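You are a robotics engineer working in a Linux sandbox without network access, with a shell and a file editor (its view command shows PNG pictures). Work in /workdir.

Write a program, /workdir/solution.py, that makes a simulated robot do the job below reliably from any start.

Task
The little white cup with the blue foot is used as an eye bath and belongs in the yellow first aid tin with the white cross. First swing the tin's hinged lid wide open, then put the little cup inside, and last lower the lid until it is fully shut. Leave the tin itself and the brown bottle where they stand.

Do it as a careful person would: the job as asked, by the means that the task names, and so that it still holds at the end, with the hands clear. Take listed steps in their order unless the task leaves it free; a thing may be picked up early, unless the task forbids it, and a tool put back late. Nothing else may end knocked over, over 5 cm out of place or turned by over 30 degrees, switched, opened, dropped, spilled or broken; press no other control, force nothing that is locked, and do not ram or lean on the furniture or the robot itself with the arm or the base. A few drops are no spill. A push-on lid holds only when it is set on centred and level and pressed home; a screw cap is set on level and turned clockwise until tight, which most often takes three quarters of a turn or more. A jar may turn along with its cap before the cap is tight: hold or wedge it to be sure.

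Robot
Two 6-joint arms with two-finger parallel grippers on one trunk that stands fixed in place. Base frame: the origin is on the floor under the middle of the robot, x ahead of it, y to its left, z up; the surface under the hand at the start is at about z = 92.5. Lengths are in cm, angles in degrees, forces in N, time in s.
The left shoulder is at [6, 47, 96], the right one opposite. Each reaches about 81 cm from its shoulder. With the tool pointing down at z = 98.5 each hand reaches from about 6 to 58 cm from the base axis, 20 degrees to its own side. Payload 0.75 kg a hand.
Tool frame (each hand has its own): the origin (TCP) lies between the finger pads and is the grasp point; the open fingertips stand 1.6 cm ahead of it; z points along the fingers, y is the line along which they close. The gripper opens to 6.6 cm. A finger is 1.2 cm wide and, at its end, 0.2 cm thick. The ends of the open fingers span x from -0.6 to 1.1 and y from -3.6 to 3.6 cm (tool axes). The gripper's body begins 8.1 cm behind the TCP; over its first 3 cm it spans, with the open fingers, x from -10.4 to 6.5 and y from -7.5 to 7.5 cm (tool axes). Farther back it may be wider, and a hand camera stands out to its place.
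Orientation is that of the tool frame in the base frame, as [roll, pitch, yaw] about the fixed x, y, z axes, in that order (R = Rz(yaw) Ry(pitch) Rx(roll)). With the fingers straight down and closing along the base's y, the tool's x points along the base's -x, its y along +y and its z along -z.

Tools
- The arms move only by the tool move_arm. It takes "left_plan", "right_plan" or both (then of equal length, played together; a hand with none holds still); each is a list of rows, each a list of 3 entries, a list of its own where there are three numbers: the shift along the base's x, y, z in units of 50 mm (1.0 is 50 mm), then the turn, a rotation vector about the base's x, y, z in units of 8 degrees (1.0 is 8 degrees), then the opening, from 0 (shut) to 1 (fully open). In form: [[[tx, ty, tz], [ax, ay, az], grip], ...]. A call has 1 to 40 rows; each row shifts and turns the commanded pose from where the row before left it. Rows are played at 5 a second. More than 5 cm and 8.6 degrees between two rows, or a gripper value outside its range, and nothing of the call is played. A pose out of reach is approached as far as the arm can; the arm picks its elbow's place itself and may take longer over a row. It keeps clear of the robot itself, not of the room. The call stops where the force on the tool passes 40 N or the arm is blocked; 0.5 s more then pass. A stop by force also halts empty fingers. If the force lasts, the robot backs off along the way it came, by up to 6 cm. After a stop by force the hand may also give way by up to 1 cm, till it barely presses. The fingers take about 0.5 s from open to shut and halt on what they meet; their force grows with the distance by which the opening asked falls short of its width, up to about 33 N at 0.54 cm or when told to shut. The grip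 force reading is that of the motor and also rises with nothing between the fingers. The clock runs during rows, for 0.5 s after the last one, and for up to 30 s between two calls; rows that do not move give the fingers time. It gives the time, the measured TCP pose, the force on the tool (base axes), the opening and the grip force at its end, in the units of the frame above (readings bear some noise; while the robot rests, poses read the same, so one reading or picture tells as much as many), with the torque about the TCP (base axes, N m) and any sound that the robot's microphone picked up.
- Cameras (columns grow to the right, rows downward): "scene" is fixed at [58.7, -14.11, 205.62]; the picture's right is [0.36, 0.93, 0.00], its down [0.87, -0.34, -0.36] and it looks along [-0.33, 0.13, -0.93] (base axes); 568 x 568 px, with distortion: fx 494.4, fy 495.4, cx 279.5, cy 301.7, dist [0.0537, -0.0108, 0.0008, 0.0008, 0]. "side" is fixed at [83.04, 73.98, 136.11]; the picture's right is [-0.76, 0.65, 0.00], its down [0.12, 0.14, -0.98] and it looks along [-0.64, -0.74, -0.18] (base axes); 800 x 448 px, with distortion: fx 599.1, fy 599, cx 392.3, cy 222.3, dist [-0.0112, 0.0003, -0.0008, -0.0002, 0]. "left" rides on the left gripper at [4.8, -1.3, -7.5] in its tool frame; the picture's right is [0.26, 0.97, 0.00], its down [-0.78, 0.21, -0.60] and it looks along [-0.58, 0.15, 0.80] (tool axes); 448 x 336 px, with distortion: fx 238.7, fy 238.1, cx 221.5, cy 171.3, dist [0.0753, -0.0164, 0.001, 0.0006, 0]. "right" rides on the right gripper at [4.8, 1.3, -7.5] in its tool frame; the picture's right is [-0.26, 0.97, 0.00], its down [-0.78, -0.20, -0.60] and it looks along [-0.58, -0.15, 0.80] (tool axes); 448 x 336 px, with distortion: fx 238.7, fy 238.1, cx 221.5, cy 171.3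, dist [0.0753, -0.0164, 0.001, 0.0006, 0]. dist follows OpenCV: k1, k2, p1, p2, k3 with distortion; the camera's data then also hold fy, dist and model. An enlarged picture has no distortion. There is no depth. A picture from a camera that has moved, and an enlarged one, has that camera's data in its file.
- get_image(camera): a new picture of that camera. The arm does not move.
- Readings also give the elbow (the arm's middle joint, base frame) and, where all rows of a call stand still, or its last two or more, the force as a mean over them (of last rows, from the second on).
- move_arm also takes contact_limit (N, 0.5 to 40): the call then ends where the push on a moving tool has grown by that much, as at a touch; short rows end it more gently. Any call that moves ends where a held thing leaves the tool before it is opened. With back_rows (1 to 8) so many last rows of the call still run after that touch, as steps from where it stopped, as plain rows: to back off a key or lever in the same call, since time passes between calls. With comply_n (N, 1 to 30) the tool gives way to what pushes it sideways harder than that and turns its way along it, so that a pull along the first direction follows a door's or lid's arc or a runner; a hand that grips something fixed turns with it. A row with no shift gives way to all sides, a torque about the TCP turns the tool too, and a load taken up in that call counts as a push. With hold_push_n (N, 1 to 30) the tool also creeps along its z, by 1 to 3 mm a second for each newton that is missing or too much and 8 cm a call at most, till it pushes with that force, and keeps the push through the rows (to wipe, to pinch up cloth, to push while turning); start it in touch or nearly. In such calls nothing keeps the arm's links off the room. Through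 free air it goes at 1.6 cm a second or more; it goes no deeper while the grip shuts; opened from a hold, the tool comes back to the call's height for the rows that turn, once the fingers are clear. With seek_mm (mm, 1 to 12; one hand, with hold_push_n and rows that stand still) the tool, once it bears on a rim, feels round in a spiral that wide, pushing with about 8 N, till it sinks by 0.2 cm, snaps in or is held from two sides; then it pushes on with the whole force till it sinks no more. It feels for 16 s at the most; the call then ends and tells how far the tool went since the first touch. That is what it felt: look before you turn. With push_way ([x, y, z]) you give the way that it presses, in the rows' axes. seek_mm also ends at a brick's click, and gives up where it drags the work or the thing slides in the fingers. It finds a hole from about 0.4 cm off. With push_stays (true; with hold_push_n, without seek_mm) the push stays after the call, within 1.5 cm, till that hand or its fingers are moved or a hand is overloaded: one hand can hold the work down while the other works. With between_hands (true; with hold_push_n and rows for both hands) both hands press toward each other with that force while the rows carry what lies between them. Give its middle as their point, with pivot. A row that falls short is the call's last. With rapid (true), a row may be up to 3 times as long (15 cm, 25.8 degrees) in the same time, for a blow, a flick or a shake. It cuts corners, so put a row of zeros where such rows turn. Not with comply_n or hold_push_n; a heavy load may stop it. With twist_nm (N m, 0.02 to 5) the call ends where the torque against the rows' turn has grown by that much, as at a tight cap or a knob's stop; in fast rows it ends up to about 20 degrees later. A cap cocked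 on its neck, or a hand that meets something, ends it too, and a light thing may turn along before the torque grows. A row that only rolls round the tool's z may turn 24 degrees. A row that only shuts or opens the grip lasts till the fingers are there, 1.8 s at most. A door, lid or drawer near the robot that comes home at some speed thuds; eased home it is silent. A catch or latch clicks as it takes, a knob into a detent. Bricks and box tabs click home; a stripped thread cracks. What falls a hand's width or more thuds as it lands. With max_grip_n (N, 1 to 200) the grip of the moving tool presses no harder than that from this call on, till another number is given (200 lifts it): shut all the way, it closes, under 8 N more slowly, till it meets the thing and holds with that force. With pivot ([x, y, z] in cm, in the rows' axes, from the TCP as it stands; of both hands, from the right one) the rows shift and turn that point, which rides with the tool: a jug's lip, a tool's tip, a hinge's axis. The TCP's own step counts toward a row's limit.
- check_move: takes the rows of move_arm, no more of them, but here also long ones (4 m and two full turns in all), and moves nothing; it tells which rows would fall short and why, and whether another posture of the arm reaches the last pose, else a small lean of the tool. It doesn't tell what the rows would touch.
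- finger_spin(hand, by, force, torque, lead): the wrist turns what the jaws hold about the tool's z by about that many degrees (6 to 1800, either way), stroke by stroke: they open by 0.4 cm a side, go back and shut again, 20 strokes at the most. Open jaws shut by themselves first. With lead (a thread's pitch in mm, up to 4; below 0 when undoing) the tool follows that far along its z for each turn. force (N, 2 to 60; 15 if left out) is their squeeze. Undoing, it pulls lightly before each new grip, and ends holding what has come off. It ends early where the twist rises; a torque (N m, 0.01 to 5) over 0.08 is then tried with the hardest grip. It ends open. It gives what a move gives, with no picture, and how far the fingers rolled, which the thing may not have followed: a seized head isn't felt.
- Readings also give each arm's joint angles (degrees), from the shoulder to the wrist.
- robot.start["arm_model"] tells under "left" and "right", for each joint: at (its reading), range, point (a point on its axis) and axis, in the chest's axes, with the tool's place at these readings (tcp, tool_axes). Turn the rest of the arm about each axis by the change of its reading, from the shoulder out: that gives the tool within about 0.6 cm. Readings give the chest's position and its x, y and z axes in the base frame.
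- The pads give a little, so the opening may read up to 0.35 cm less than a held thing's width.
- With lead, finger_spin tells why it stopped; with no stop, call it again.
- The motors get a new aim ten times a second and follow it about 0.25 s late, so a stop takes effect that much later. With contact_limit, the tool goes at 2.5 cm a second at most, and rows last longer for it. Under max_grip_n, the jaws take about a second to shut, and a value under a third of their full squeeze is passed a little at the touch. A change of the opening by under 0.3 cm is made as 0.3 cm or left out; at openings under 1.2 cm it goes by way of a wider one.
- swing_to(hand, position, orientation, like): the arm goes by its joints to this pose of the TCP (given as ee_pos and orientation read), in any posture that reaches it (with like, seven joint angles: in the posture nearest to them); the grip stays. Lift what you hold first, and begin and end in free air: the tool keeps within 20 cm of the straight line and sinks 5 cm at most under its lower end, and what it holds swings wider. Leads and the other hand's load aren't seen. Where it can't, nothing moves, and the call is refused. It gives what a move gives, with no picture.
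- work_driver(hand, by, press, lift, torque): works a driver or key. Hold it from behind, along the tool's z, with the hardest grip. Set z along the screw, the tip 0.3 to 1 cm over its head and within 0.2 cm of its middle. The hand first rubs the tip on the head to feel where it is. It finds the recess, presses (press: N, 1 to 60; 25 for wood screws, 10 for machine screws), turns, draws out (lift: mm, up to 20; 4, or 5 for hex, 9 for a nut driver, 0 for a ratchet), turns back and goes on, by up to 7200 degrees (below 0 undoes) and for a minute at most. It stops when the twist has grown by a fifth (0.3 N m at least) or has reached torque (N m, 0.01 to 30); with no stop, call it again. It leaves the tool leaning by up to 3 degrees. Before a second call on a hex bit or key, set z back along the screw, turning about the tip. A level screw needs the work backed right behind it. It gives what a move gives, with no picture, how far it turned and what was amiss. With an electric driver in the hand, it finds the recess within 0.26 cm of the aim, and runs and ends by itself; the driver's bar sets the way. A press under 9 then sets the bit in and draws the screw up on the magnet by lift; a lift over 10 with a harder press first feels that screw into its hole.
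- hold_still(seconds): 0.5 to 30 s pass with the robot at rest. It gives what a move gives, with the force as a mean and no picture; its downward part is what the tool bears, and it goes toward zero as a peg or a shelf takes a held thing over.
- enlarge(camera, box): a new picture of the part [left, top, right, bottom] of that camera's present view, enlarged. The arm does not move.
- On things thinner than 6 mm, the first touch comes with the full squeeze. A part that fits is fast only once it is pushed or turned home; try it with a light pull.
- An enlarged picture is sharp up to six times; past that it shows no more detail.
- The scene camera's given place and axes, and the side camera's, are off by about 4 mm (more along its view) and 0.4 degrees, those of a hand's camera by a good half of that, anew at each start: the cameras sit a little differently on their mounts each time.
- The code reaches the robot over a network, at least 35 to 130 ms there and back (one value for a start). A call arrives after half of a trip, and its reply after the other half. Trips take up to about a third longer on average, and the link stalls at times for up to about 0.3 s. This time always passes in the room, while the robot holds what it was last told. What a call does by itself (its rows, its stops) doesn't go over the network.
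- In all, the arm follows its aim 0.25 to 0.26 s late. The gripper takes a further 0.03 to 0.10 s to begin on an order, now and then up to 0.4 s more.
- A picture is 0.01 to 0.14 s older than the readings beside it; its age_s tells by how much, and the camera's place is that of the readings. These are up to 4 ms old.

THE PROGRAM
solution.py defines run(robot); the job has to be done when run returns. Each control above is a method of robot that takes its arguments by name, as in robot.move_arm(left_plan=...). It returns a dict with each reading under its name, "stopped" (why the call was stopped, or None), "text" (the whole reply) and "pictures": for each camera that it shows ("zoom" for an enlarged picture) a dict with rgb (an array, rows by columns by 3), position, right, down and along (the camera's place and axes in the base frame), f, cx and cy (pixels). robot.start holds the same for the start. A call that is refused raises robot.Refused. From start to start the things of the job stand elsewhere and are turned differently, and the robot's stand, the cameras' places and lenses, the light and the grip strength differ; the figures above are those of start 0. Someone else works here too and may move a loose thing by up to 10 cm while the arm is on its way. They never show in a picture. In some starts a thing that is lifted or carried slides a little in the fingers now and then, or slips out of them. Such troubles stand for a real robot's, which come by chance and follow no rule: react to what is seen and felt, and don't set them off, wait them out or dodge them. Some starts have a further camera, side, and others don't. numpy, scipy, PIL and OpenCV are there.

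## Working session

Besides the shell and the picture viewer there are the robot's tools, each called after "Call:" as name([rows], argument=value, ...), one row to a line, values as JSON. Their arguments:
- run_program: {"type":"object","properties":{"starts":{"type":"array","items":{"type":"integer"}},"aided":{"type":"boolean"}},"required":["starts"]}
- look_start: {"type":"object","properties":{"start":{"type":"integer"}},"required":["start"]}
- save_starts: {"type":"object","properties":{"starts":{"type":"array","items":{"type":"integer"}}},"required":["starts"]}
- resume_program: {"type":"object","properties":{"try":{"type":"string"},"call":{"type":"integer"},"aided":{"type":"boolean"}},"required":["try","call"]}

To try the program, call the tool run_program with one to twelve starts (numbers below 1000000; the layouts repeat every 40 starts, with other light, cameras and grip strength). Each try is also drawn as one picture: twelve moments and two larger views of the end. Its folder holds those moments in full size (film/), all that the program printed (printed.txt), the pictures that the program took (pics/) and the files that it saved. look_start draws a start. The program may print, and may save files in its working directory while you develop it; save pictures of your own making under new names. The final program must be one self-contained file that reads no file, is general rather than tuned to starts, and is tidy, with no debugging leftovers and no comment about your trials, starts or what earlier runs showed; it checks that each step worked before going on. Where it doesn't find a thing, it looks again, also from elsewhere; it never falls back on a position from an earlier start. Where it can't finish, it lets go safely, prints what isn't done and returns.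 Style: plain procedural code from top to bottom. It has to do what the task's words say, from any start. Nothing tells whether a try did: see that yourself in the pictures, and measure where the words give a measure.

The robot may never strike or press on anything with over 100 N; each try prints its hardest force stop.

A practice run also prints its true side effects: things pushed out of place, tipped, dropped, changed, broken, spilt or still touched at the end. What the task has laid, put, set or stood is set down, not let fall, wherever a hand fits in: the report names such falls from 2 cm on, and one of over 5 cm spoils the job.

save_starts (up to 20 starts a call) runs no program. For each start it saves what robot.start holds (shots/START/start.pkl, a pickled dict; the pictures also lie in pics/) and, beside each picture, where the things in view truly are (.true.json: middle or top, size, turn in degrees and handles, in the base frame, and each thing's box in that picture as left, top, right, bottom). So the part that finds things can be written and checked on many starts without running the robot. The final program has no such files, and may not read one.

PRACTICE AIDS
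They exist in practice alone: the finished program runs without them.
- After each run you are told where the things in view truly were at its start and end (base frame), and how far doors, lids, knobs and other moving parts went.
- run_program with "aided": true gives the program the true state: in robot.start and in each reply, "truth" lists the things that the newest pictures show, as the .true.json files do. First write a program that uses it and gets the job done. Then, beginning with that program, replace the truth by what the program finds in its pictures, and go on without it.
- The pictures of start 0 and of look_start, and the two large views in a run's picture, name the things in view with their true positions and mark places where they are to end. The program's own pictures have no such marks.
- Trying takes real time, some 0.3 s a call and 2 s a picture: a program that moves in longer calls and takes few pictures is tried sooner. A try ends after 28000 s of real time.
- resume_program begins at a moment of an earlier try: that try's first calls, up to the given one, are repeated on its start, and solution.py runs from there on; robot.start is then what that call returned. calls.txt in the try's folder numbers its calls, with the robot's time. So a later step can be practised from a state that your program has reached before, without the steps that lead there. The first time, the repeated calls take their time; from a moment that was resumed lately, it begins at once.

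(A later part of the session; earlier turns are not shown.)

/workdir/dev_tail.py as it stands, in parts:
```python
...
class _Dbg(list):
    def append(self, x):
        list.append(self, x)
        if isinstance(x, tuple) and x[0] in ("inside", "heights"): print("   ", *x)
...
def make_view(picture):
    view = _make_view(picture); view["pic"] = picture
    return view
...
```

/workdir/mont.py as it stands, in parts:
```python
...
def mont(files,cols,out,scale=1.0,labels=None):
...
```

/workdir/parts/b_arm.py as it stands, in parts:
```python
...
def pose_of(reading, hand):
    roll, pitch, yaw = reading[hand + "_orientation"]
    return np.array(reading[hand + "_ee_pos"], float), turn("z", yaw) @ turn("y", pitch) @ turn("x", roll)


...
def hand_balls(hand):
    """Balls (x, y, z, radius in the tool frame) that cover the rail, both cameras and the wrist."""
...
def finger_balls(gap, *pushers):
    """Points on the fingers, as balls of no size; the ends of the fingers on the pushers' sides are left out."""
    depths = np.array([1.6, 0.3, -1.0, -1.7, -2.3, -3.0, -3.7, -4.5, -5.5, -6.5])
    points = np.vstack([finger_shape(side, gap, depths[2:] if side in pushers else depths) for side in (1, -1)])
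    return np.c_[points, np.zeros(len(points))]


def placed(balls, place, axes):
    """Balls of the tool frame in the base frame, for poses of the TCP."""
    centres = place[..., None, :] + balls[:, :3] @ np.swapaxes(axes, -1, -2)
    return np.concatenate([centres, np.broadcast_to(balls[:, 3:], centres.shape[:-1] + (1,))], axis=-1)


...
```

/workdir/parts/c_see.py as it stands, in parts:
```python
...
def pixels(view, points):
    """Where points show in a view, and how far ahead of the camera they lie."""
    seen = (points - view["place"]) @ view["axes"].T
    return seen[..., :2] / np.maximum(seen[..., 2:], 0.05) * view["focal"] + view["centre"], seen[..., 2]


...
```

```bash
cd /workdir; ls runs/016_start0 runs/016_start0/pics; cat exp_tail.py; cat mont.py; cat calib.py
```

```text
runs/016_start0:
calls.txt
film
film.png
hand.pkl
pics
printed.txt
solution.py

runs/016_start0/pics:
000_left.json
000_left.png
000_right.json
000_right.png
000_scene.json
000_scene.png
000_side.json
000_side.png
005_zoom.json
005_zoom.png
007_zoom.json
007_zoom.png
012_zoom.json
012_zoom.png
014_zoom.json
014_zoom.png
019_zoom.json
019_zoom.png
021_zoom.json
021_zoom.png


DBG = []
def run(robot):
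    hand = "left"
    rig = {"robot": robot, "reading": robot.start, "gaps": dict.fromkeys(HANDS, FULL_GAP), "grips": dict.fromkeys(HANDS), "errors": dict.fromkeys(HANDS, np.zeros(6))}
    cam = robot.start["pictures"]["scene"]; view = make_view(cam)
    P = np.array([52.0, 16.0, 128.0]); d = np.array(cam["position"]) - P + [8, 0, 0]; d /= length(d)
    z = np.array([1.0, 0, 0]); z = z - d * (z @ d); z /= length(z)
    import pickle; out = []
    for roll in (0, 90, 180):
        A = np.c_[-d, np.cross(z, -d), z] @ turn("z", roll)
        start, goal = (joints_for(hand, *pose)[0] for pose in (pose_of(rig["reading"], hand), (P, A)))
        command(rig, hand, list(zip(*tool_pose(hand, between(start, goal, 30)))))
        settle(rig, hand, P, A, 0.3)
        for gap in (6.6, 0.5):
            set_gap(rig, hand, gap)
            c = pixels(view, P - 7 * z)[0].astype(int)
            r = robot.enlarge(camera="scene", box=[int(c[0] - 80), int(c[1] - 80), int(c[0] + 80), int(c[1] + 80)])
            out.append((r["pictures"]["zoom"], {k: v for k, v in rig["reading"].items() if k != "pictures"}))
    pickle.dump(out, open("hand.pkl", "wb"))
import sys,cv2,numpy as np
def mont(files,cols,out,scale=1.0,labels=None):
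    ims=[cv2.imread(f) if isinstance(f,str) else f for f in files]
    h=max(i.shape[0] for i in ims);w=max(i.shape[1] for i in ims)
    rows=(len(ims)+cols-1)//cols
    M=np.zeros((rows*h,cols*w,3),np.uint8)
    for k,i in enumerate(ims):
        i=i.copy()
        if labels: cv2.putText(i,str(labels[k]),(5,25),0,0.8,(255,0,255),2)
        M[k//cols*h:k//cols*h+i.shape[0],k%cols*w:k%cols*w+i.shape[1]]=i
    if scale!=1: M=cv2.resize(M,None,fx=scale,fy=scale,interpolation=cv2.INTER_AREA)
    cv2.imwrite(out,M)
if __name__=='__main__':
    mont(sys.argv[4:],int(sys.argv[2]),sys.argv[1],float(sys.argv[3]),[f.split('/')[-1][:-4] for f in sys.argv[4:]])
import sys
import glob
DBG=[]
for _f in sorted(glob.glob('/workdir/parts/*.py')): exec(compile(open(_f).read(),_f,'exec'))
np.set_printoptions(suppress=True,precision=2,linewidth=170)
import dev,pickle,glob
from mont import mont
def draw(pic,view,layers,s=2):
    rgb=pic['rgb']
    if 'dist' in pic:
        K=np.array([[pic['f'],0,pic['cx']],[0,pic['fy'],pic['cy']],[0,0,1]]);rgb=cv2.undistort(rgb,K,np.array(pic['dist']))
    im=cv2.resize(rgb[:,:,::-1],None,fx=s,fy=s,interpolation=cv2.INTER_CUBIC)
    for parts,m,h in layers:
        a,b,t,n=outline(view,parts);c=pixels(view,np.vstack(parts))[0];sp=c[a]*(1-t)+c[b]*t
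        o,pk,vis=edge_offsets(m,h,sp,n,4)
        for p,oo,k,v in zip(sp,o,pk,vis):
            col=(128,128,128) if not v else (0,255,0) if abs(oo)<1.5 and k>.095 else (255,0,255)
            cv2.circle(im,tuple((((p+.5)*s-.5)*8).astype(int)),10,col,-1,cv2.LINE_AA,3)
    return im
```

```bash
cd /workdir; cat > t_hand.py <<'EOF'
exec(open('calib.py').read())
out=pickle.load(open('runs/016_start0/hand.pkl','rb'))
ims=[]
for pic,rd in out:
    view=make_view(pic); P,A=pose_of(rd,'left')
    im=np.ascontiguousarray(pic['rgb'][:,:,::-1]).copy()
    print(im.shape, rd['left_gripper_width'], (view['place']-P)@A)
    b=placed(hand_balls('left'),P,A)
    sp,d=pixels(view,b[:,:3])
    im2=im.copy()
    for s,dd,r in zip(sp,d,b[:,3]):
        cv2.circle(im2,tuple(int(x) for x in s),int(r*view['focal'][0]/dd),(0,255,255),1)
    f=placed(finger_balls(rd['left_gripper_width']),P,A)
    for s in pixels(view,f[:,:3])[0]: cv2.circle(im2,tuple(int(x) for x in s),1,(0,0,255),-1)
    ims.append(im2)
mont(ims,2,'v/hand.png',1.0)
EOF
python3 t_hand.py
```

```text
(568, 568, 3) 6.61 [-83.21   0.18  -7.65]
(568, 568, 3) 0.53 [-83.05  -0.16  -7.22]
(568, 568, 3) 6.57 [-0.53 83.03 -7.79]
(568, 568, 3) 0.42 [-0.36 83.06 -7.93]
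(568, 568, 3) 6.57 [83.19 -0.73 -8.04]
(568, 568, 3) 0.46 [83.18 -0.86 -8.09]
```

View /workdir/v/hand.png

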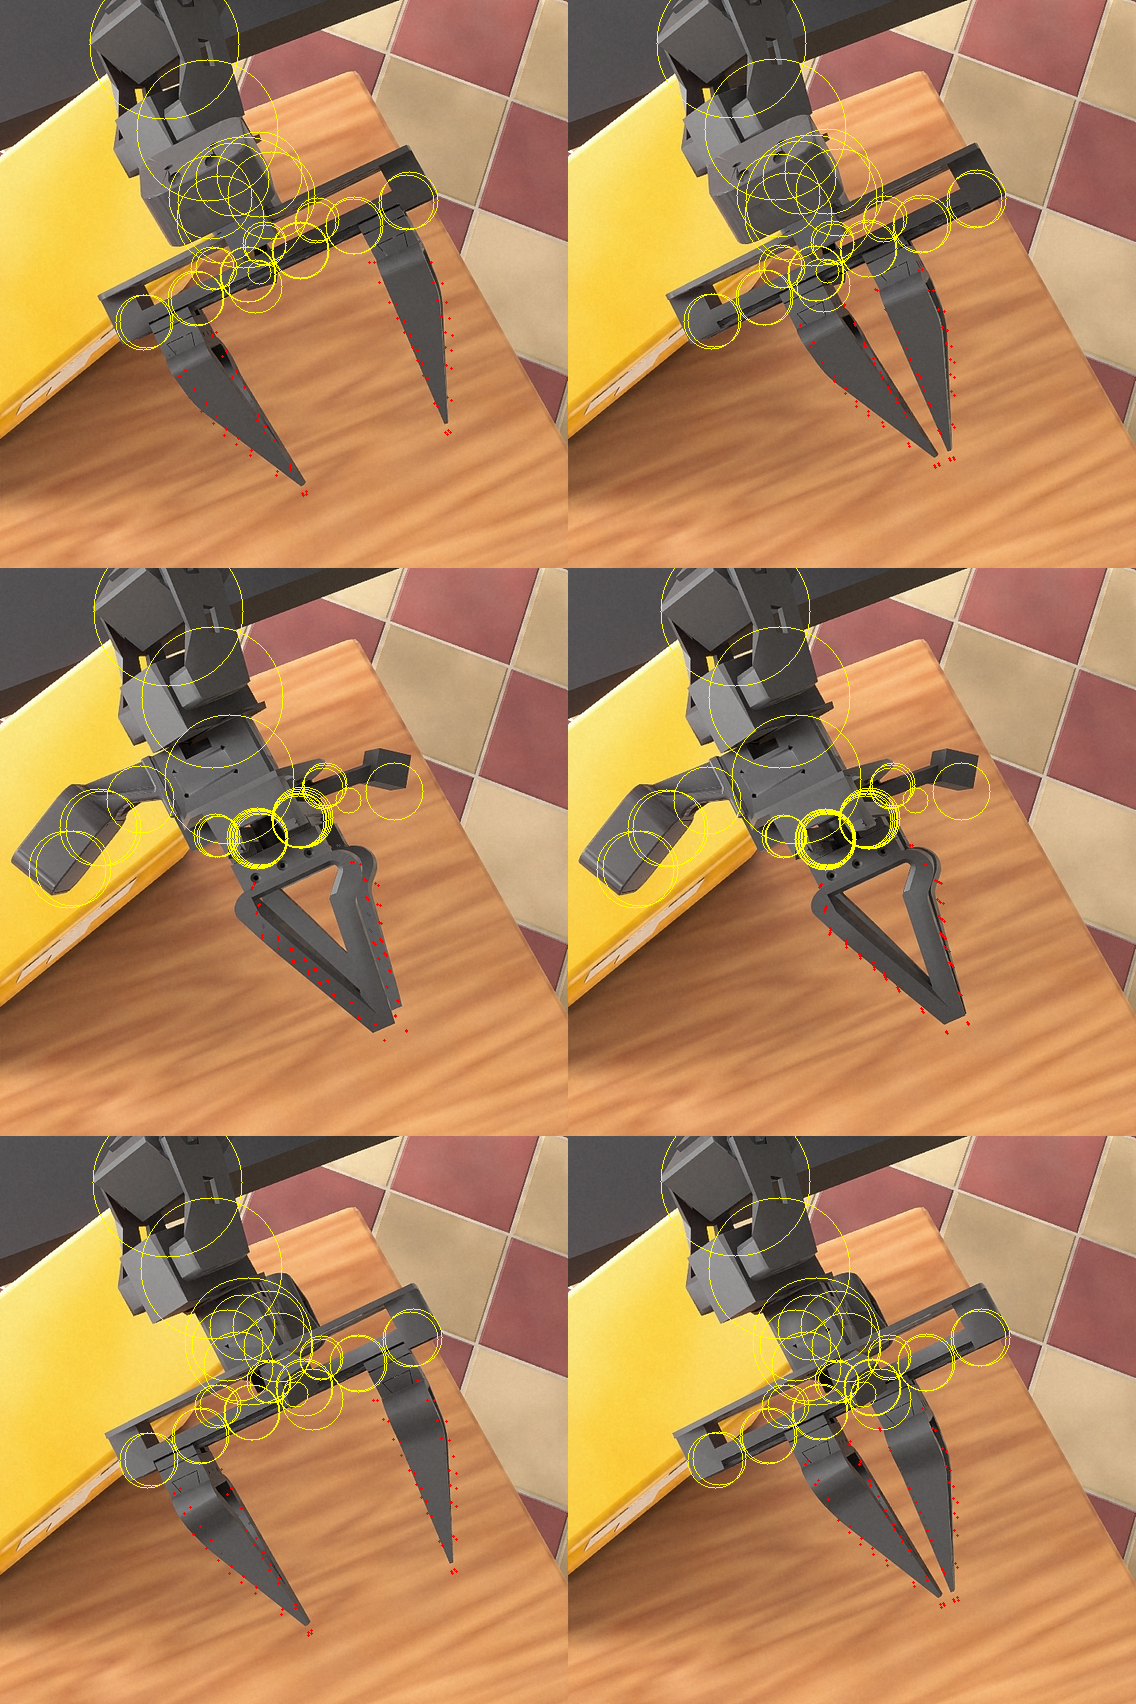

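```bash
cd /workdir; cat > t_hand.py <<'EOF'
exec(open('calib.py').read())
out=pickle.load(open('runs/016_start0/hand.pkl','rb'))
ims=[]
S=28
for k in (1,3):
    pic,rd=out[k]
    view=make_view(pic); P,A=pose_of(rd,'left')
    u,z=np.meshgrid(np.arange(-12,12,1/S),np.arange(-24,4,1/S))
    pts=np.stack([0*u,u,z],-1) if k==1 else np.stack([u,0*u,z],-1)
    sp=pixels(view,pts@A.T+P)[0].astype(np.float32)
    im=cv2.remap(np.ascontiguousarray(pic['rgb'][:,:,::-1]),sp,None,cv2.INTER_CUBIC)
    im=np.clip(im*1.4,0,255).astype(np.uint8)
    for g in range(-12,13,2):
        cv2.line(im,((g+12)*S,0),((g+12)*S,im.shape[0]),(255,255,0),1); cv2.putText(im,str(g),((g+12)*S+2,12),0,.4,(255,0,255),1)
    for g in range(-24,5,2):
        cv2.line(im,(0,(g+24)*S),(im.shape[1],(g+24)*S),(255,255,0),1); cv2.putText(im,str(g),(2,(g+24)*S-2),0,.4,(255,0,255),1)
    ims.append(im)
mont(ims,2,'v/hand.png',1.0)
EOF
python3 t_hand.py
```

```text
(no output)
```

View /workdir/v/hand.png

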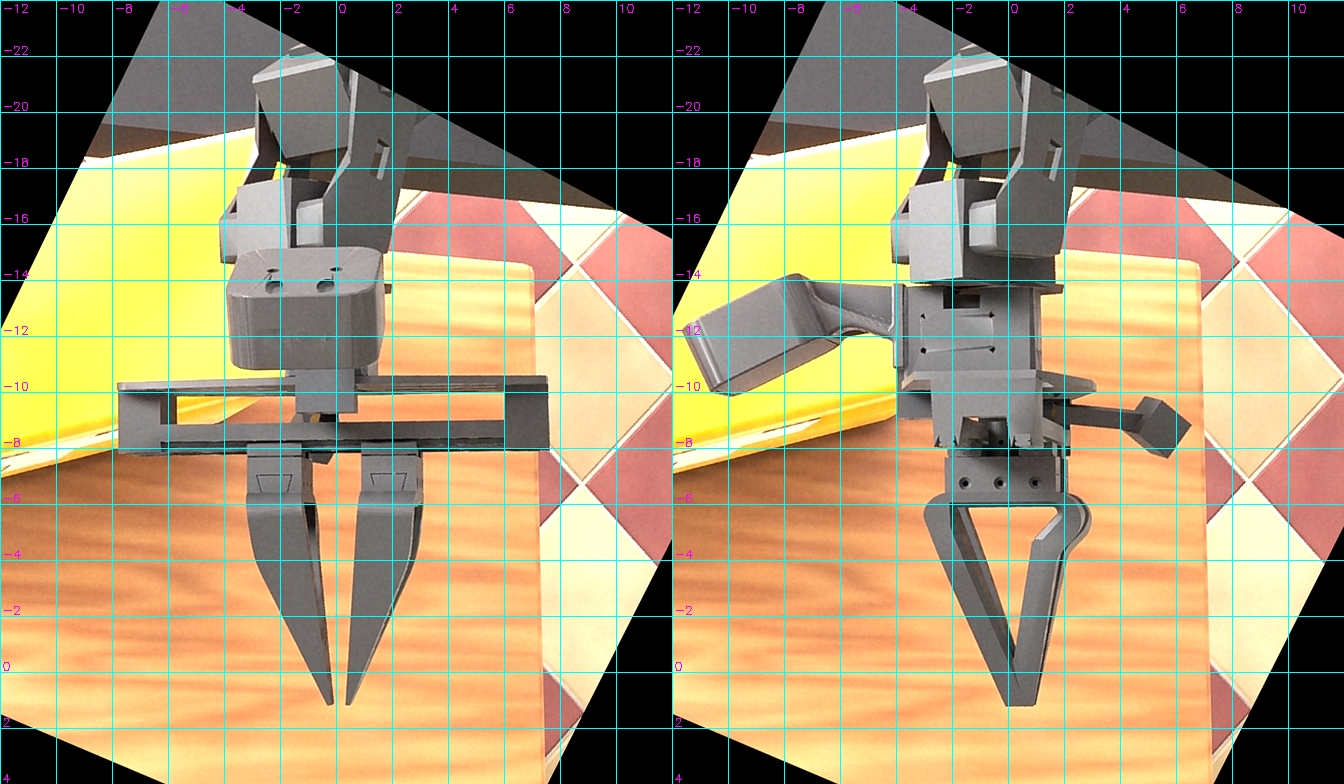

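```bash
cd /workdir
cat t_feas2.py; cat runs/015_start19/solution.py | sed -n '/^DBG = \[\]/,$p' | tail -70; cat runs/015_start19/printed.txt | tail -60; cat t_plan.py; cat mkworlds.py
```

```text
exec(open("t_feas.py").read().split("for s in map")[0].replace("5.5, depths", "2.0, depths"))
for s in map(int, sys.argv[1:]) if sys.argv[1:] else range(40):
    room = world(s, 96.); o = f"{s:2d} {room['tin'].round(0)}"
    for d, lid, slope in ((0.3, 96, 10), (0.3, 99.5, 10), (0.3, 96, 0)):
        best = []
        for hand in HANDS:
            def parts(n):
                seat = from_tin(room["tin"], ROLL_TOPS)[n[:, 0].astype(int)]
                sg = np.where(n[:, 4] > 0, 1, -1); Z = turn("z", n[:, 1])
                A = Z @ turn("x", -sg * slope) @ aim(0, n[:, 2], 180 * (n[:, 3] > 0))
                P = seat + (5.2 - d) * UP + Z[..., 1] * (sg * 2.15)[:, None] - A @ np.array([0.36, 0, 0.7])
                return clr(room, placed(tips, P, A), lid, 3.0), clr(room, arm_balls(hand, P, A), lid, 0.0), joints_for(hand, P, A)[1]
            def cost(n):
                t, a, sl = parts(n); return -np.minimum(np.minimum(t, a), 2.0) + 5 * np.maximum(0.6 - sl, 0) - 0.01 * np.minimum(sl, 3)
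            c, n = search(cost, [(0, 2.99), (-180, 180), (30, 90), (-1, 1), (-1, 1)])
            best.append((c, hand[0], n, [float(x[0]) for x in parts(n[None])]))
        c, h, n, p = min(best, key=lambda b: b[0])
        o += f" | {h}{int(n[0])} h{(n[1]-room['tin'][2])%360-180:4.0f} p{n[2]:2.0f} {'top' if n[3]>0 else 'und'} {'+' if n[4]>0 else '-'} t{p[0]:4.1f} a{p[1]:4.1f} s{p[2]:3.1f}"
    print(o, flush=True)
empty shut 0.0 22.8
 set_gap t=219.9 #5 +1 cpu 0 3.0
 plan_staging t=219.9 #5 +0 cpu 1 offset [-0.85 -0.03  0.13] room 5.0
 travel t=230.8 #7 +2 cpu 0 left off 0.31 at [ 34.43   7.88 104.59] hpr(6,68,-153)
  FIT 1 cup [-0.8   0.09  0.5   1.06  0.43  0.58] share 0.97 58/60 sd [1.1 1.6 3.  0.7 0.7 0.3] #8
 creep t=234.0 #12 +4 cpu 0 off 0.18 at [ 35.27   7.91 100.26] hpr(6,68,-153)
  FIT 2 cup [-0.71 -0.22  0.44  0.97  0.41  0.36] share 0.93 55/59 sd [1.3 1.2 1.8 0.4 0.5 0.2] #13
 creep t=237.1 #17 +4 cpu 0 off 0.09 at [35.27  7.91 97.46] hpr(6,68,-153)
  FIT 3 cup [-0.8  -0.13  0.48  0.73  0.26  0.37] share 1.00 73/73 sd [1.3 1.2 1.6 0.4 0.4 0.2] #18
    TRUE egg cup (36.9, 10.6, 95.1, 1) #19
 set_gap t=238.8 #19 +1 cpu 0 0.54
EXP 110 1 10 1.8 width 0.54 33.0 ([36.5, 10.8, 95.1], 0) -> ([36.9, 10.6, 95.1], 1)
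    TRUE egg cup (36.8, 10.1, 97.9, 0) #22
 creep t=241.0 #22 +3 cpu 0 off 0.45 at [ 35.27   7.91 100.46] hpr(6,68,-153)
  FIT 4 grip [-11.51   6.     0.41  -0.19   0.09] share 0.83 53/61 sd [0.8 1.2 0.  0.  0.2] #23
EXP lifted 0.54 ([36.8, 10.1, 97.9], 0)
    TRUE egg cup (36.1, 10.6, 96.6, 12) #31
 creep t=250.2 #35 +12 cpu 0 off 0.16 at [35.13  8.24 97.77] hpr(4,81,-155)
    TRUE egg cup (35.3, 10.2, 95.1, 0) #36
 set_gap t=251.8 #36 +1 cpu 0 2.05
EXP down ([36.0, 10.4, 95.6], 12) -> ([35.3, 10.2, 95.1], 0)
EXP left ([35.3, 10.3, 95.1], 0)
    TRUE egg cup (35.3, 10.3, 95.1, 0) #42
 set_gap t=257.0 #42 +1 cpu 0 3.05
 creep t=260.0 #46 +4 cpu 0 off 0.10 at [ 35.27   7.88 103.45] hpr(-9,70,-168)
  FIT 5 cup [-0.64 -1.44  0.47  0.46  0.22  0.35] share 0.91 32/35 sd [1.2 1.1 1.9 0.5 0.5 0.3] #47
 creep t=264.6 #53 +6 cpu 0 off 0.21 at [ 35.27   7.88 100.25] hpr(-9,70,-168)
  FIT 6 cup [-0.36 -1.84  0.54  0.29  0.13  0.38] share 0.89 51/57 sd [1.3 1.2 1.8 0.4 0.5 0.2] #54
 creep t=272.2 #64 +10 cpu 0 off 0.14 at [35.27  7.88 97.45] hpr(-9,70,-168)
  FIT 7 cup [-0.3  -1.91  0.55  0.08  0.02  0.43] share 0.93 68/74 sd [1.4 1.2 1.7 0.4 0.4 0.2] #65
    TRUE egg cup (35.6, 10.1, 95.1, 1) #66
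 set_gap t=273.9 #66 +1 cpu 0 0.49
EXP 110 1 4 1.8 width 0.49 32.9 ([35.3, 10.3, 95.1], 0) -> ([35.6, 10.1, 95.1], 1)
    TRUE egg cup (35.5, 9.8, 97.6, 2) #69
 creep t=276.9 #70 +4 cpu 0 off 0.25 at [ 35.27   7.88 100.45] hpr(-9,70,-168)
    TRUE egg cup (35.5, 9.8, 98.0, 1) #71
  FIT 8 grip [-12.64   2.77   0.37  -0.36  -0.06] share 0.85 51/61 sd [0.5 1.2 0.  0.  0.1] #71
EXP lifted 0.46 ([35.5, 9.8, 98.0], 1)
    TRUE egg cup (35.0, 10.1, 97.0, 10) #76
 creep t=283.8 #80 +9 cpu 0 off 0.10 at [35.2   8.33 97.5 ] hpr(-11,83,-171)
    TRUE egg cup (34.1, 10.2, 95.1, 0) #81
 set_gap t=285.4 #81 +1 cpu 0 1.97
EXP down ([34.7, 10.3, 95.5], 14) -> ([34.1, 10.2, 95.1], 0)
EXP left ([34.1, 10.2, 95.1], 0)
 set_gap t=291.6 #88 +1 cpu 0 2.97
 creep t=295.9 #93 +5 cpu 0 off 0.11 at [ 36.58  12.1  103.85] hpr(-37,59,161)
  FIT 9 cup [-0.89 -3.26  0.93 -0.31  0.17  0.32] share 0.57 23/42 sd [1.  1.1 1.8 0.4 0.4 0.3] #94
 creep t=303.7 #104 +10 cpu 0 off 0.08 at [ 36.58  12.1  100.15] hpr(-37,59,161)
  FIT 10 cup [-0.94 -3.44  1.   -0.5   0.31  0.57] share 0.34 18/53 sd [1.  1.2 1.7 0.4 0.4 0.3] #105
Traceback (most recent call last):
  File "solution.py", line 1547, in run
    try: _run(_Robot(robot))
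         ~~~~^^^^^^^^^^^^^^^
  File "solution.py", line 1579, in _run
    creep(rig, hand, [P + (depth + 1.0) * UP], AX, 2.0, 0.25); check_cup(rig, room, hand)
                                                               ~~~~~~~~~^^^^^^^^^^^^^^^^^
  File "solution.py", line 1200, in check_cup
    raise Unfinished("the cup isn't as it was seen")
<run_path>.Unfinished: the cup isn't as it was seen

from calib import *
import calib,time
W=pickle.load(open('worlds.pkl','rb'))
CAMS={'left':(np.array([4.8,-1.3,-7.5]),np.array([-.58,.15,.8])),'right':(np.array([4.8,1.3,-7.5]),np.array([-.58,-.15,.8]))}
def hpr(A,yaw=0):
    z=A[:,2];h=np.degrees(np.arctan2(z[1],z[0]));p=np.degrees(np.arcsin(-z[2]))
    M=aim(h,p,0).T@A;r=np.degrees(np.arctan2(M[1,0],M[0,0]))
    return f"{(h-yaw+180)%360-180:4.0f} {p:2.0f} {r:4.0f}"
def world(s,lid):
    return dict(W[s],lid=lid)
def margins(room,hand,P,A,lid,tips):
    A=np.broadcast_to(A,P.shape+(3,))
    return f"slack {joints_for(hand,P,A)[1].min():.1f} arm {clearance(room,arm_balls(hand,P,A),lid)[0].min():.1f} tip {clearance(room,placed(tips,P,A),lid)[0].min():.1f} back {clearance(room,arm_balls(hand,P,A),lid)[1].min():.1f}"
np.set_printoptions(precision=1)
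if __name__=='__main__':
  for s in map(int,sys.argv[2:]) if sys.argv[2:] else range(40):
    o=f"{s:2d} tin {W[s]['tin'].round(0)} "
    for w in sys.argv[1]:
        t0=time.time();calib.DBG.clear()
        try:
            if w=='o':
                room=world(s,0.);h,P,A,L=plan_opening(room,CAMS);b=min(calib.DBG[:-1],key=lambda d:d[2]);o+=f"| open {h[0]} {b[1]} {b[3]} "+margins(room,h,P,A,L,finger_balls(FULL_GAP,b[1]))
            if w=='c':
                room=world(s,WIDE_OPEN);h,g,spin,seats=plan_carrying(room);c=calib.DBG[-1]
                l,_,seat,path=plan_lowering(room,h,[x[None] for x in g],np.zeros(1),seats);n=calib.DBG[-1][2];calib.DBG.append(c)
                P,A=hand_path(*path,g)
                o+=f"| cup {room['cup'][:2].round(0)} {h[0]} {hpr(A[-1])} {'RELAY '+str(seats[0][0][:2]) if len(seats)==1 else int(n[1])} {n[3:]} l={l:.1f} "+margins(dict(room,cup=None),h,P,A,96,finger_balls(LOOSE_GAP))
            if w=='s':
                room=dict(world(s,WIDE_OPEN),cup=None);h,P,A,L=plan_shutting(room);b=min(calib.DBG[:-1],key=lambda d:d[1]);o+=f"| shut {h[0]} {b[2]} "+margins(room,h,P,A,L,finger_balls(0,1,-1))
        except Unfinished as e: o+='| FAIL '+w+str(min(calib.DBG[:-1],key=lambda d:d[-2]))
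        o+=f" c={calib.DBG[-1]:.1f} {time.time()-t0:.0f}s "
    print(o,flush=True)
from calib import *
import calib
calib.SHOW = lambda *a: None
W = {}
for s in range(40):
    st = pickle.load(open(f'shots/{s}/start.pkl', 'rb')); T = dev.truth(s)
    view = make_view(st['pictures']['scene']); hide_robot(view, st)
    tin = np.r_[T['tin'][:2], T['yaw']]; cup = np.r_[T['cup'][:2], 0, 0]
    bottle = None if T['bottle'] is None else np.array(T['bottle'][:2])
    things = tin_parts(tin, 0) + ([] if bottle is None else bottle_parts(bottle)) + cup_parts(*cup_frame(cup))
    cl, fs = counter_maps(view, things)
    W[s] = {"tin": tin, "cup": cup, "bottle": bottle, "clutter": cl, "free spots": fs, "depth": 0.0, "cam": view['place'], "side": 'side' in st['pictures']}
    print(s, tin.round(0), cup[:2], bottle, len(fs), view['place'].round(0), W[s]['side'])
pickle.dump(W, open('worlds.pkl', 'wb'))
```

```bash
cd /workdir; ls runs; cat tr.py; cat p.sh; cat dev.py; python3 - <<'EOF'
import pickle,numpy as np
np.set_printoptions(suppress=True,precision=1,linewidth=200)
W=pickle.load(open('worlds.pkl','rb'))
for s in range(40):
    w=W[s]; print(s, {k:(v if k not in('clutter','free spots') else None) for k,v in w.items() if k in('tin','cup','bottle')} if isinstance(w,dict) else type(w))
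EOF
```

```text
003_start7
003_start8
004_start0
005_start19
006_start19
008_start24
009_start24
010_start21
010_start24
011_start14
011_start19
011_start24
011_start8
012_start19
013_start19
014_start14
015_start19
016_start0
import pickle, sys, numpy as np
np.set_printoptions(suppress=True, precision=2, linewidth=220)
run, a, b = sys.argv[1], int(sys.argv[2]), int(sys.argv[3]); hand = sys.argv[4]
L = pickle.load(open(f"runs/{run}/log.pkl", "rb"))
for kw, r in L["moves"]:
    if a <= r["call"] <= b:
        rows = kw.get(hand + "_plan") or []
        sh = np.sum([x[0] for x in rows], axis=0) * 5 if rows else 0
        s = f"#{r['call']} cmd {sh} pos {np.array(r[hand+'_ee_pos'])} F {np.array(r[hand+'_force']).round(0)} w {r[hand+'_gripper_width']}"
        for t in r["truth"] or []:
            if t["name"] in ("egg cup", "bandage roll") or (len(sys.argv) > 5 and "tin" in t["name"]):
                s += f" | {t['name'][-4:]} {t['centre']} {t.get('tilt') or ''} {t.get('now', '')} {t['yaw'] if t['name'].endswith('tin') else ''}"
        print(s)
#!/bin/bash
# p.sh run [from to]
grep -v -e "None stops so far" -e '^ plan_staging' runs/$1/printed.txt | sed -e 's/np.float64//g; s/array//g; s/ cpu [0-9]*//; s/(the readings are.*//; s/  */ /g' | cut -c1-170 | sed -n "${2:-1},${3:-\$}p"
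import json,cv2,numpy as np,pickle
def loadpic(png):
    p=json.load(open(png[:-4]+'.json'))
    for k in('position','right','down','along'):p[k]=np.array(p[k])
    p['rgb']=cv2.imread(png)[:,:,::-1].copy()
    return p
def project(p,X):
    d=np.asarray(X,float)-p['position']; z=d@p['along']
    x=d@p['right']/z;y=d@p['down']/z
    if 'dist' in p:
        k1,k2,p1,p2,k3=p['dist'];r=x*x+y*y;s=1+k1*r+k2*r*r
        x,y=x*s+2*p1*x*y+p2*(r+2*x*x),y*s+p1*(r+2*y*y)+2*p2*x*y
    return np.stack([p['cx']+p['f']*x,p['cy']+p.get('fy',p['f'])*y],-1)
def drawbox(im,p,o,R,lo,hi,col,s=1):
    C=np.array([[a,b,c] for a in(lo[0],hi[0]) for b in(lo[1],hi[1]) for c in(lo[2],hi[2])])
    U=(project(p,C@R.T+o)+0.5)*s-0.5
    for i in range(8):
        for b in(1,2,4):
            if not i&b: cv2.line(im,tuple((U[i]*16).astype(int)),tuple((U[i|b]*16).astype(int)),col,1,cv2.LINE_AA,4)
def Rz(a):
    a=np.radians(a);return np.array([[np.cos(a),-np.sin(a),0],[np.sin(a),np.cos(a),0],[0,0,1]])
def truth(s):
    t={x['name']:x for x in json.load(open(f'shots/{s}/pics/000_scene.true.json'))['things']}
    lid=t['first aid tin lid'];ax=lid['axis']
    h=np.array(lid['handles'][0])-lid['pivot']
    a=np.degrees(np.arctan2(h[1],h[0]));y=t['first aid tin']['yaw']-90
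    y=y+180*round((a-y)/180)
    return dict(tin=np.array(t['first aid tin']['centre'][:2]+[92.5]),yaw=(a+y)/2,cup=np.array(t['egg cup']['centre']),bottle=t.get('medicine bottle',{}).get('centre'),all=t)
0 {'tin': array([34.2, 10.1, 17.1]), 'cup': array([51.6, -8.5,  0. ,  0. ]), 'bottle': array([ 59.8, -20. ])}
1 {'tin': array([  55.7,   13. , -123.6]), 'cup': array([48.7, -6.2,  0. ,  0. ]), 'bottle': None}
2 {'tin': array([ 39.6,  14.5, -41.9]), 'cup': array([ 34.3, -14.9,   0. ,   0. ]), 'bottle': array([ 54., -15.])}
3 {'tin': array([  37.8,   17.5, -150.7]), 'cup': array([ 42.2, -11. ,   0. ,   0. ]), 'bottle': None}
4 {'tin': array([ 41.6,   5.6, -59.1]), 'cup': array([ 36.6, -25.6,   0. ,   0. ]), 'bottle': array([ 47.7, -30. ])}
5 {'tin': array([43.1,  5.9, -7.2]), 'cup': array([ 30.1, -30.8,   0. ,   0. ]), 'bottle': array([ 52. , -29.6])}
6 {'tin': array([56.4, 21.9, 33.1]), 'cup': array([ 39.9, -10.6,   0. ,   0. ]), 'bottle': None}
7 {'tin': array([ 40.7,   1.1, -84.3]), 'cup': array([ 37.6, -27.4,   0. ,   0. ]), 'bottle': array([ 45.2, -25. ])}
8 {'tin': array([52.8,  3.1, -5. ]), 'cup': array([ 36.7, -18.9,   0. ,   0. ]), 'bottle': array([ 57. , -23.3])}
9 {'tin': array([ 52.2,   7.4, -71.1]), 'cup': array([ 40.1, -15.8,   0. ,   0. ]), 'bottle': array([ 51.9, -15. ])}
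10 {'tin': array([ 40. ,   6.4, -49.8]), 'cup': array([ 47. , -13.1,   0. ,   0. ]), 'bottle': array([ 57. , -15.3])}
11 {'tin': array([ 42.7,  12.6, 112.2]), 'cup': array([ 45.7, -13.6,   0. ,   0. ]), 'bottle': None}
12 {'tin': array([ 51.2,   0.3, -99.8]), 'cup': array([ 57.6, -30. ,   0. ,   0. ]), 'bottle': array([ 67. , -36.1])}
13 {'tin': array([39.6,  4.1, 34.8]), 'cup': array([ 33.4, -15.1,   0. ,   0. ]), 'bottle': array([ 44.3, -20. ])}
14 {'tin': array([58.8, 12.9, 27. ]), 'cup': array([ 62.9, -10.8,   0. ,   0. ]), 'bottle': None}
15 {'tin': array([52.9, 26.3, 89.3]), 'cup': array([39.6, -7.5,  0. ,  0. ]), 'bottle': None}
16 {'tin': array([ 34.3,  17.2, -21.7]), 'cup': array([ 32.1, -13.7,   0. ,   0. ]), 'bottle': array([ 48.9, -20. ])}
17 {'tin': array([ 42.8,  -3.3, -17.9]), 'cup': array([ 48., -32.,   0.,   0.]), 'bottle': array([ 62., -35.])}
18 {'tin': array([ 56.6,   6.8, -64.2]), 'cup': array([ 61.2, -17.4,   0. ,   0. ]), 'bottle': array([ 63.6, -25. ])}
19 {'tin': array([  47.1,   12.6, -179. ]), 'cup': array([51.7, -8.9,  0. ,  0. ]), 'bottle': array([ 57. , -22.7])}
20 {'tin': array([ 41.4,  14.6, -93.7]), 'cup': array([ 34.3, -24.3,   0. ,   0. ]), 'bottle': array([ 57. , -17.7])}
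21 {'tin': array([  42.3,   -1.4, -143.1]), 'cup': array([ 37.2, -27.1,   0. ,   0. ]), 'bottle': array([ 47., -25.])}
22 {'tin': array([ 44.1,  -8.5, -53.6]), 'cup': array([ 38. , -35.2,   0. ,   0. ]), 'bottle': array([ 52. , -38.2])}
23 {'tin': array([59.7, 22.3, 13. ]), 'cup': array([ 46.3, -10.4,   0. ,   0. ]), 'bottle': None}
24 {'tin': array([  52.7,   24. , -173.3]), 'cup': array([46.9,  1.9,  0. ,  0. ]), 'bottle': None}
25 {'tin': array([40.3,  1.8, 64.2]), 'cup': array([ 35.8, -17.7,   0. ,   0. ]), 'bottle': array([ 48.7, -15. ])}
26 {'tin': array([  47.2,   12.9, -111.7]), 'cup': array([ 35.3, -26.9,   0. ,   0. ]), 'bottle': array([ 57. , -25.3])}
27 {'tin': array([  39. ,    7. , -156.2]), 'cup': array([ 47.6, -19.5,   0. ,   0. ]), 'bottle': array([ 52. , -28.3])}
28 {'tin': array([ 35.9,   8.9, 176. ]), 'cup': array([ 48. , -14.8,   0. ,   0. ]), 'bottle': None}
29 {'tin': array([ 60. ,   8.5, 135.2]), 'cup': array([ 46.4, -14.3,   0. ,   0. ]), 'bottle': None}
30 {'tin': array([47.7, -0.3, 58. ]), 'cup': array([ 39.9, -29.6,   0. ,   0. ]), 'bottle': array([ 52. , -25.3])}
31 {'tin': array([ 53. ,  13.4, -99.8]), 'cup': array([ 49.2, -23.2,   0. ,   0. ]), 'bottle': None}
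32 {'tin': array([ 49.5,   3.9, 115.9]), 'cup': array([ 61.5, -19.8,   0. ,   0. ]), 'bottle': array([ 62. , -28.2])}
33 {'tin': array([ 54.4,   2.1, -32. ]), 'cup': array([ 51.3, -30.8,   0. ,   0. ]), 'bottle': array([ 63., -30.])}
34 {'tin': array([ 50.3,   6.2, -92. ]), 'cup': array([ 44.8, -15.8,   0. ,   0. ]), 'bottle': None}
35 {'tin': array([50.1,  3.7, 20.7]), 'cup': array([ 31.9, -23.5,   0. ,   0. ]), 'bottle': array([ 52. , -13.8])}
36 {'tin': array([ 38.5,  -8.5, 157.7]), 'cup': array([ 43., -33.,   0.,   0.]), 'bottle': array([ 57., -36.])}
37 {'tin': array([51.7, 10.1, 89. ]), 'cup': array([ 39. , -11.9,   0. ,   0. ]), 'bottle': None}
38 {'tin': array([ 48.8,   2. , 144. ]), 'cup': array([ 47.2, -28. ,   0. ,   0. ]), 'bottle': array([ 62. , -35.6])}
39 {'tin': array([43.3, -0.5, 46.2]), 'cup': array([ 38. , -31.5,   0. ,   0. ]), 'bottle': array([ 52. , -34.5])}
```

```bash
cd /workdir; ls runs/015_start19; python3 mont.py v/m.png 3 1.0 runs/015_start19/fit0{1,3,4,7,9}*.png runs/015_start19/fit10*.png; sed -n '1555,1600p' runs/015_start19/solution.py
```

```text
calls.txt
film
film.png
fit01_cup.png
fit02_cup.png
fit03_cup.png
fit04_grip.png
fit05_cup.png
fit06_cup.png
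fit07_cup.png
fit08_grip.png
fit09_cup.png
fit10_cup.png
log.pkl
pics
printed.txt
solution.py
           "gaps": dict.fromkeys(HANDS, FULL_GAP), "grips": dict.fromkeys(HANDS), "errors": dict.fromkeys(HANDS, np.zeros(6))}
    rig["reading"] = robot.hold_still(seconds=0.5)
    start = dict(rig["reading"], pictures={h: robot.get_image(camera=h)["pictures"][h] for h in HANDS})
    robot.start = start
    rig["cameras"] = {h: camera_mount(start, h) for h in HANDS}; rig["mount errors"] = {h: mount_error(start, h) for h in HANDS}
    room = {"tin": np.array([46.82, 11.75, 180.77]), "front known": True, "lid": 96.0, "lid touched": True, "depth": 0.0, "bottle": None,
            "cup": np.array([36.11, 9.9, 0, 0]), "cup carried": False, "cup inside": False, "not the cup": [],
            "clutter": BACK_OF_COUNTER - MAP_CORNER[0] - np.indices(MAP_SIZE, np.float32)[0], "free spots": []}
    global LEAST_HELD; LEAST_HELD = -9
    print("empty shut", set_gap(rig, hand, 0.0), rig["reading"]["left_grip_force"])
    def cup():
        t = [t for t in rig["reading"]["truth"] if t["name"] == "egg cup"][0]; return t["centre"], t["tilt"]
    for k, (p, side, slope, depth) in enumerate([(110, 1, 10, 1.8), (110, 1, 4, 1.8), (120, -1, 10, 1.3), (135, 1, 10, 1.3), (135, 1, 3, 1.0), (110, -1, 16, 1.3)]):
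        A = turn("x", -side * slope) @ aim(0, p, 0)
        pts = finger_shape(1, 0, np.arange(1.6, -4, -0.05))[:, [0, 1, 2]] * [1, 0, 1] @ aim(0, p, 0).T
        low = pts[:, 2].min(); sec = pts[pts[:, 2] < low + depth]
        mid = np.array([(sec[:, 0].min() + sec[:, 0].max()) / 2, 0, low + depth])
        grip = (np.array([0, side * 2.2, 5.2]) - turn("x", -side * slope) @ mid, A)
        frame = turn("z", 180 - 20); foot = np.r_[room["cup"][:2], COUNTER]
        P, AX = foot + frame @ grip[0], frame @ A
        set_gap(rig, hand, 3.0)
        if k == 0: come_near(rig, room, hand, P + 7 * UP, AX, None)
        else: creep(rig, hand, [true_pose(rig, hand)[0] + 2 * UP, P + 6 * UP], [true_pose(rig, hand)[1], AX], 2.0, 0.6)
        check_cup(rig, room, hand)
        creep(rig, hand, [P + (depth + 1.0) * UP], AX, 2.0, 0.25); check_cup(rig, room, hand)
        creep(rig, hand, [P + (depth + 0.5) * UP, P], AX, 1.0, 0.2); check_cup(rig, room, hand)
        before = cup()
        w = set_gap(rig, hand, 0.0); rig["grips"][hand] = grip
        print("EXP", p, side, slope, depth, "width", w, rig["reading"]["left_grip_force"], before, "->", cup())
        creep(rig, hand, [P + 3 * UP], AX, 2.0, 0.6); look(rig, hand)
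        print("EXP lifted", rig["reading"]["left_gripper_width"], cup())
        g = rig["grips"][hand]
        creep(rig, hand, [foot + frame @ g[0] + h * UP for h in (1.0, 0.0)], frame @ g[1], 1.0, 0.2)
        before = cup(); set_gap(rig, hand, 2.0); print("EXP down", before, "->", cup())
        creep(rig, hand, [true_pose(rig, hand)[0] + 3 * UP], frame @ g[1], 1.0, 0.5); print("EXP left", cup())
```

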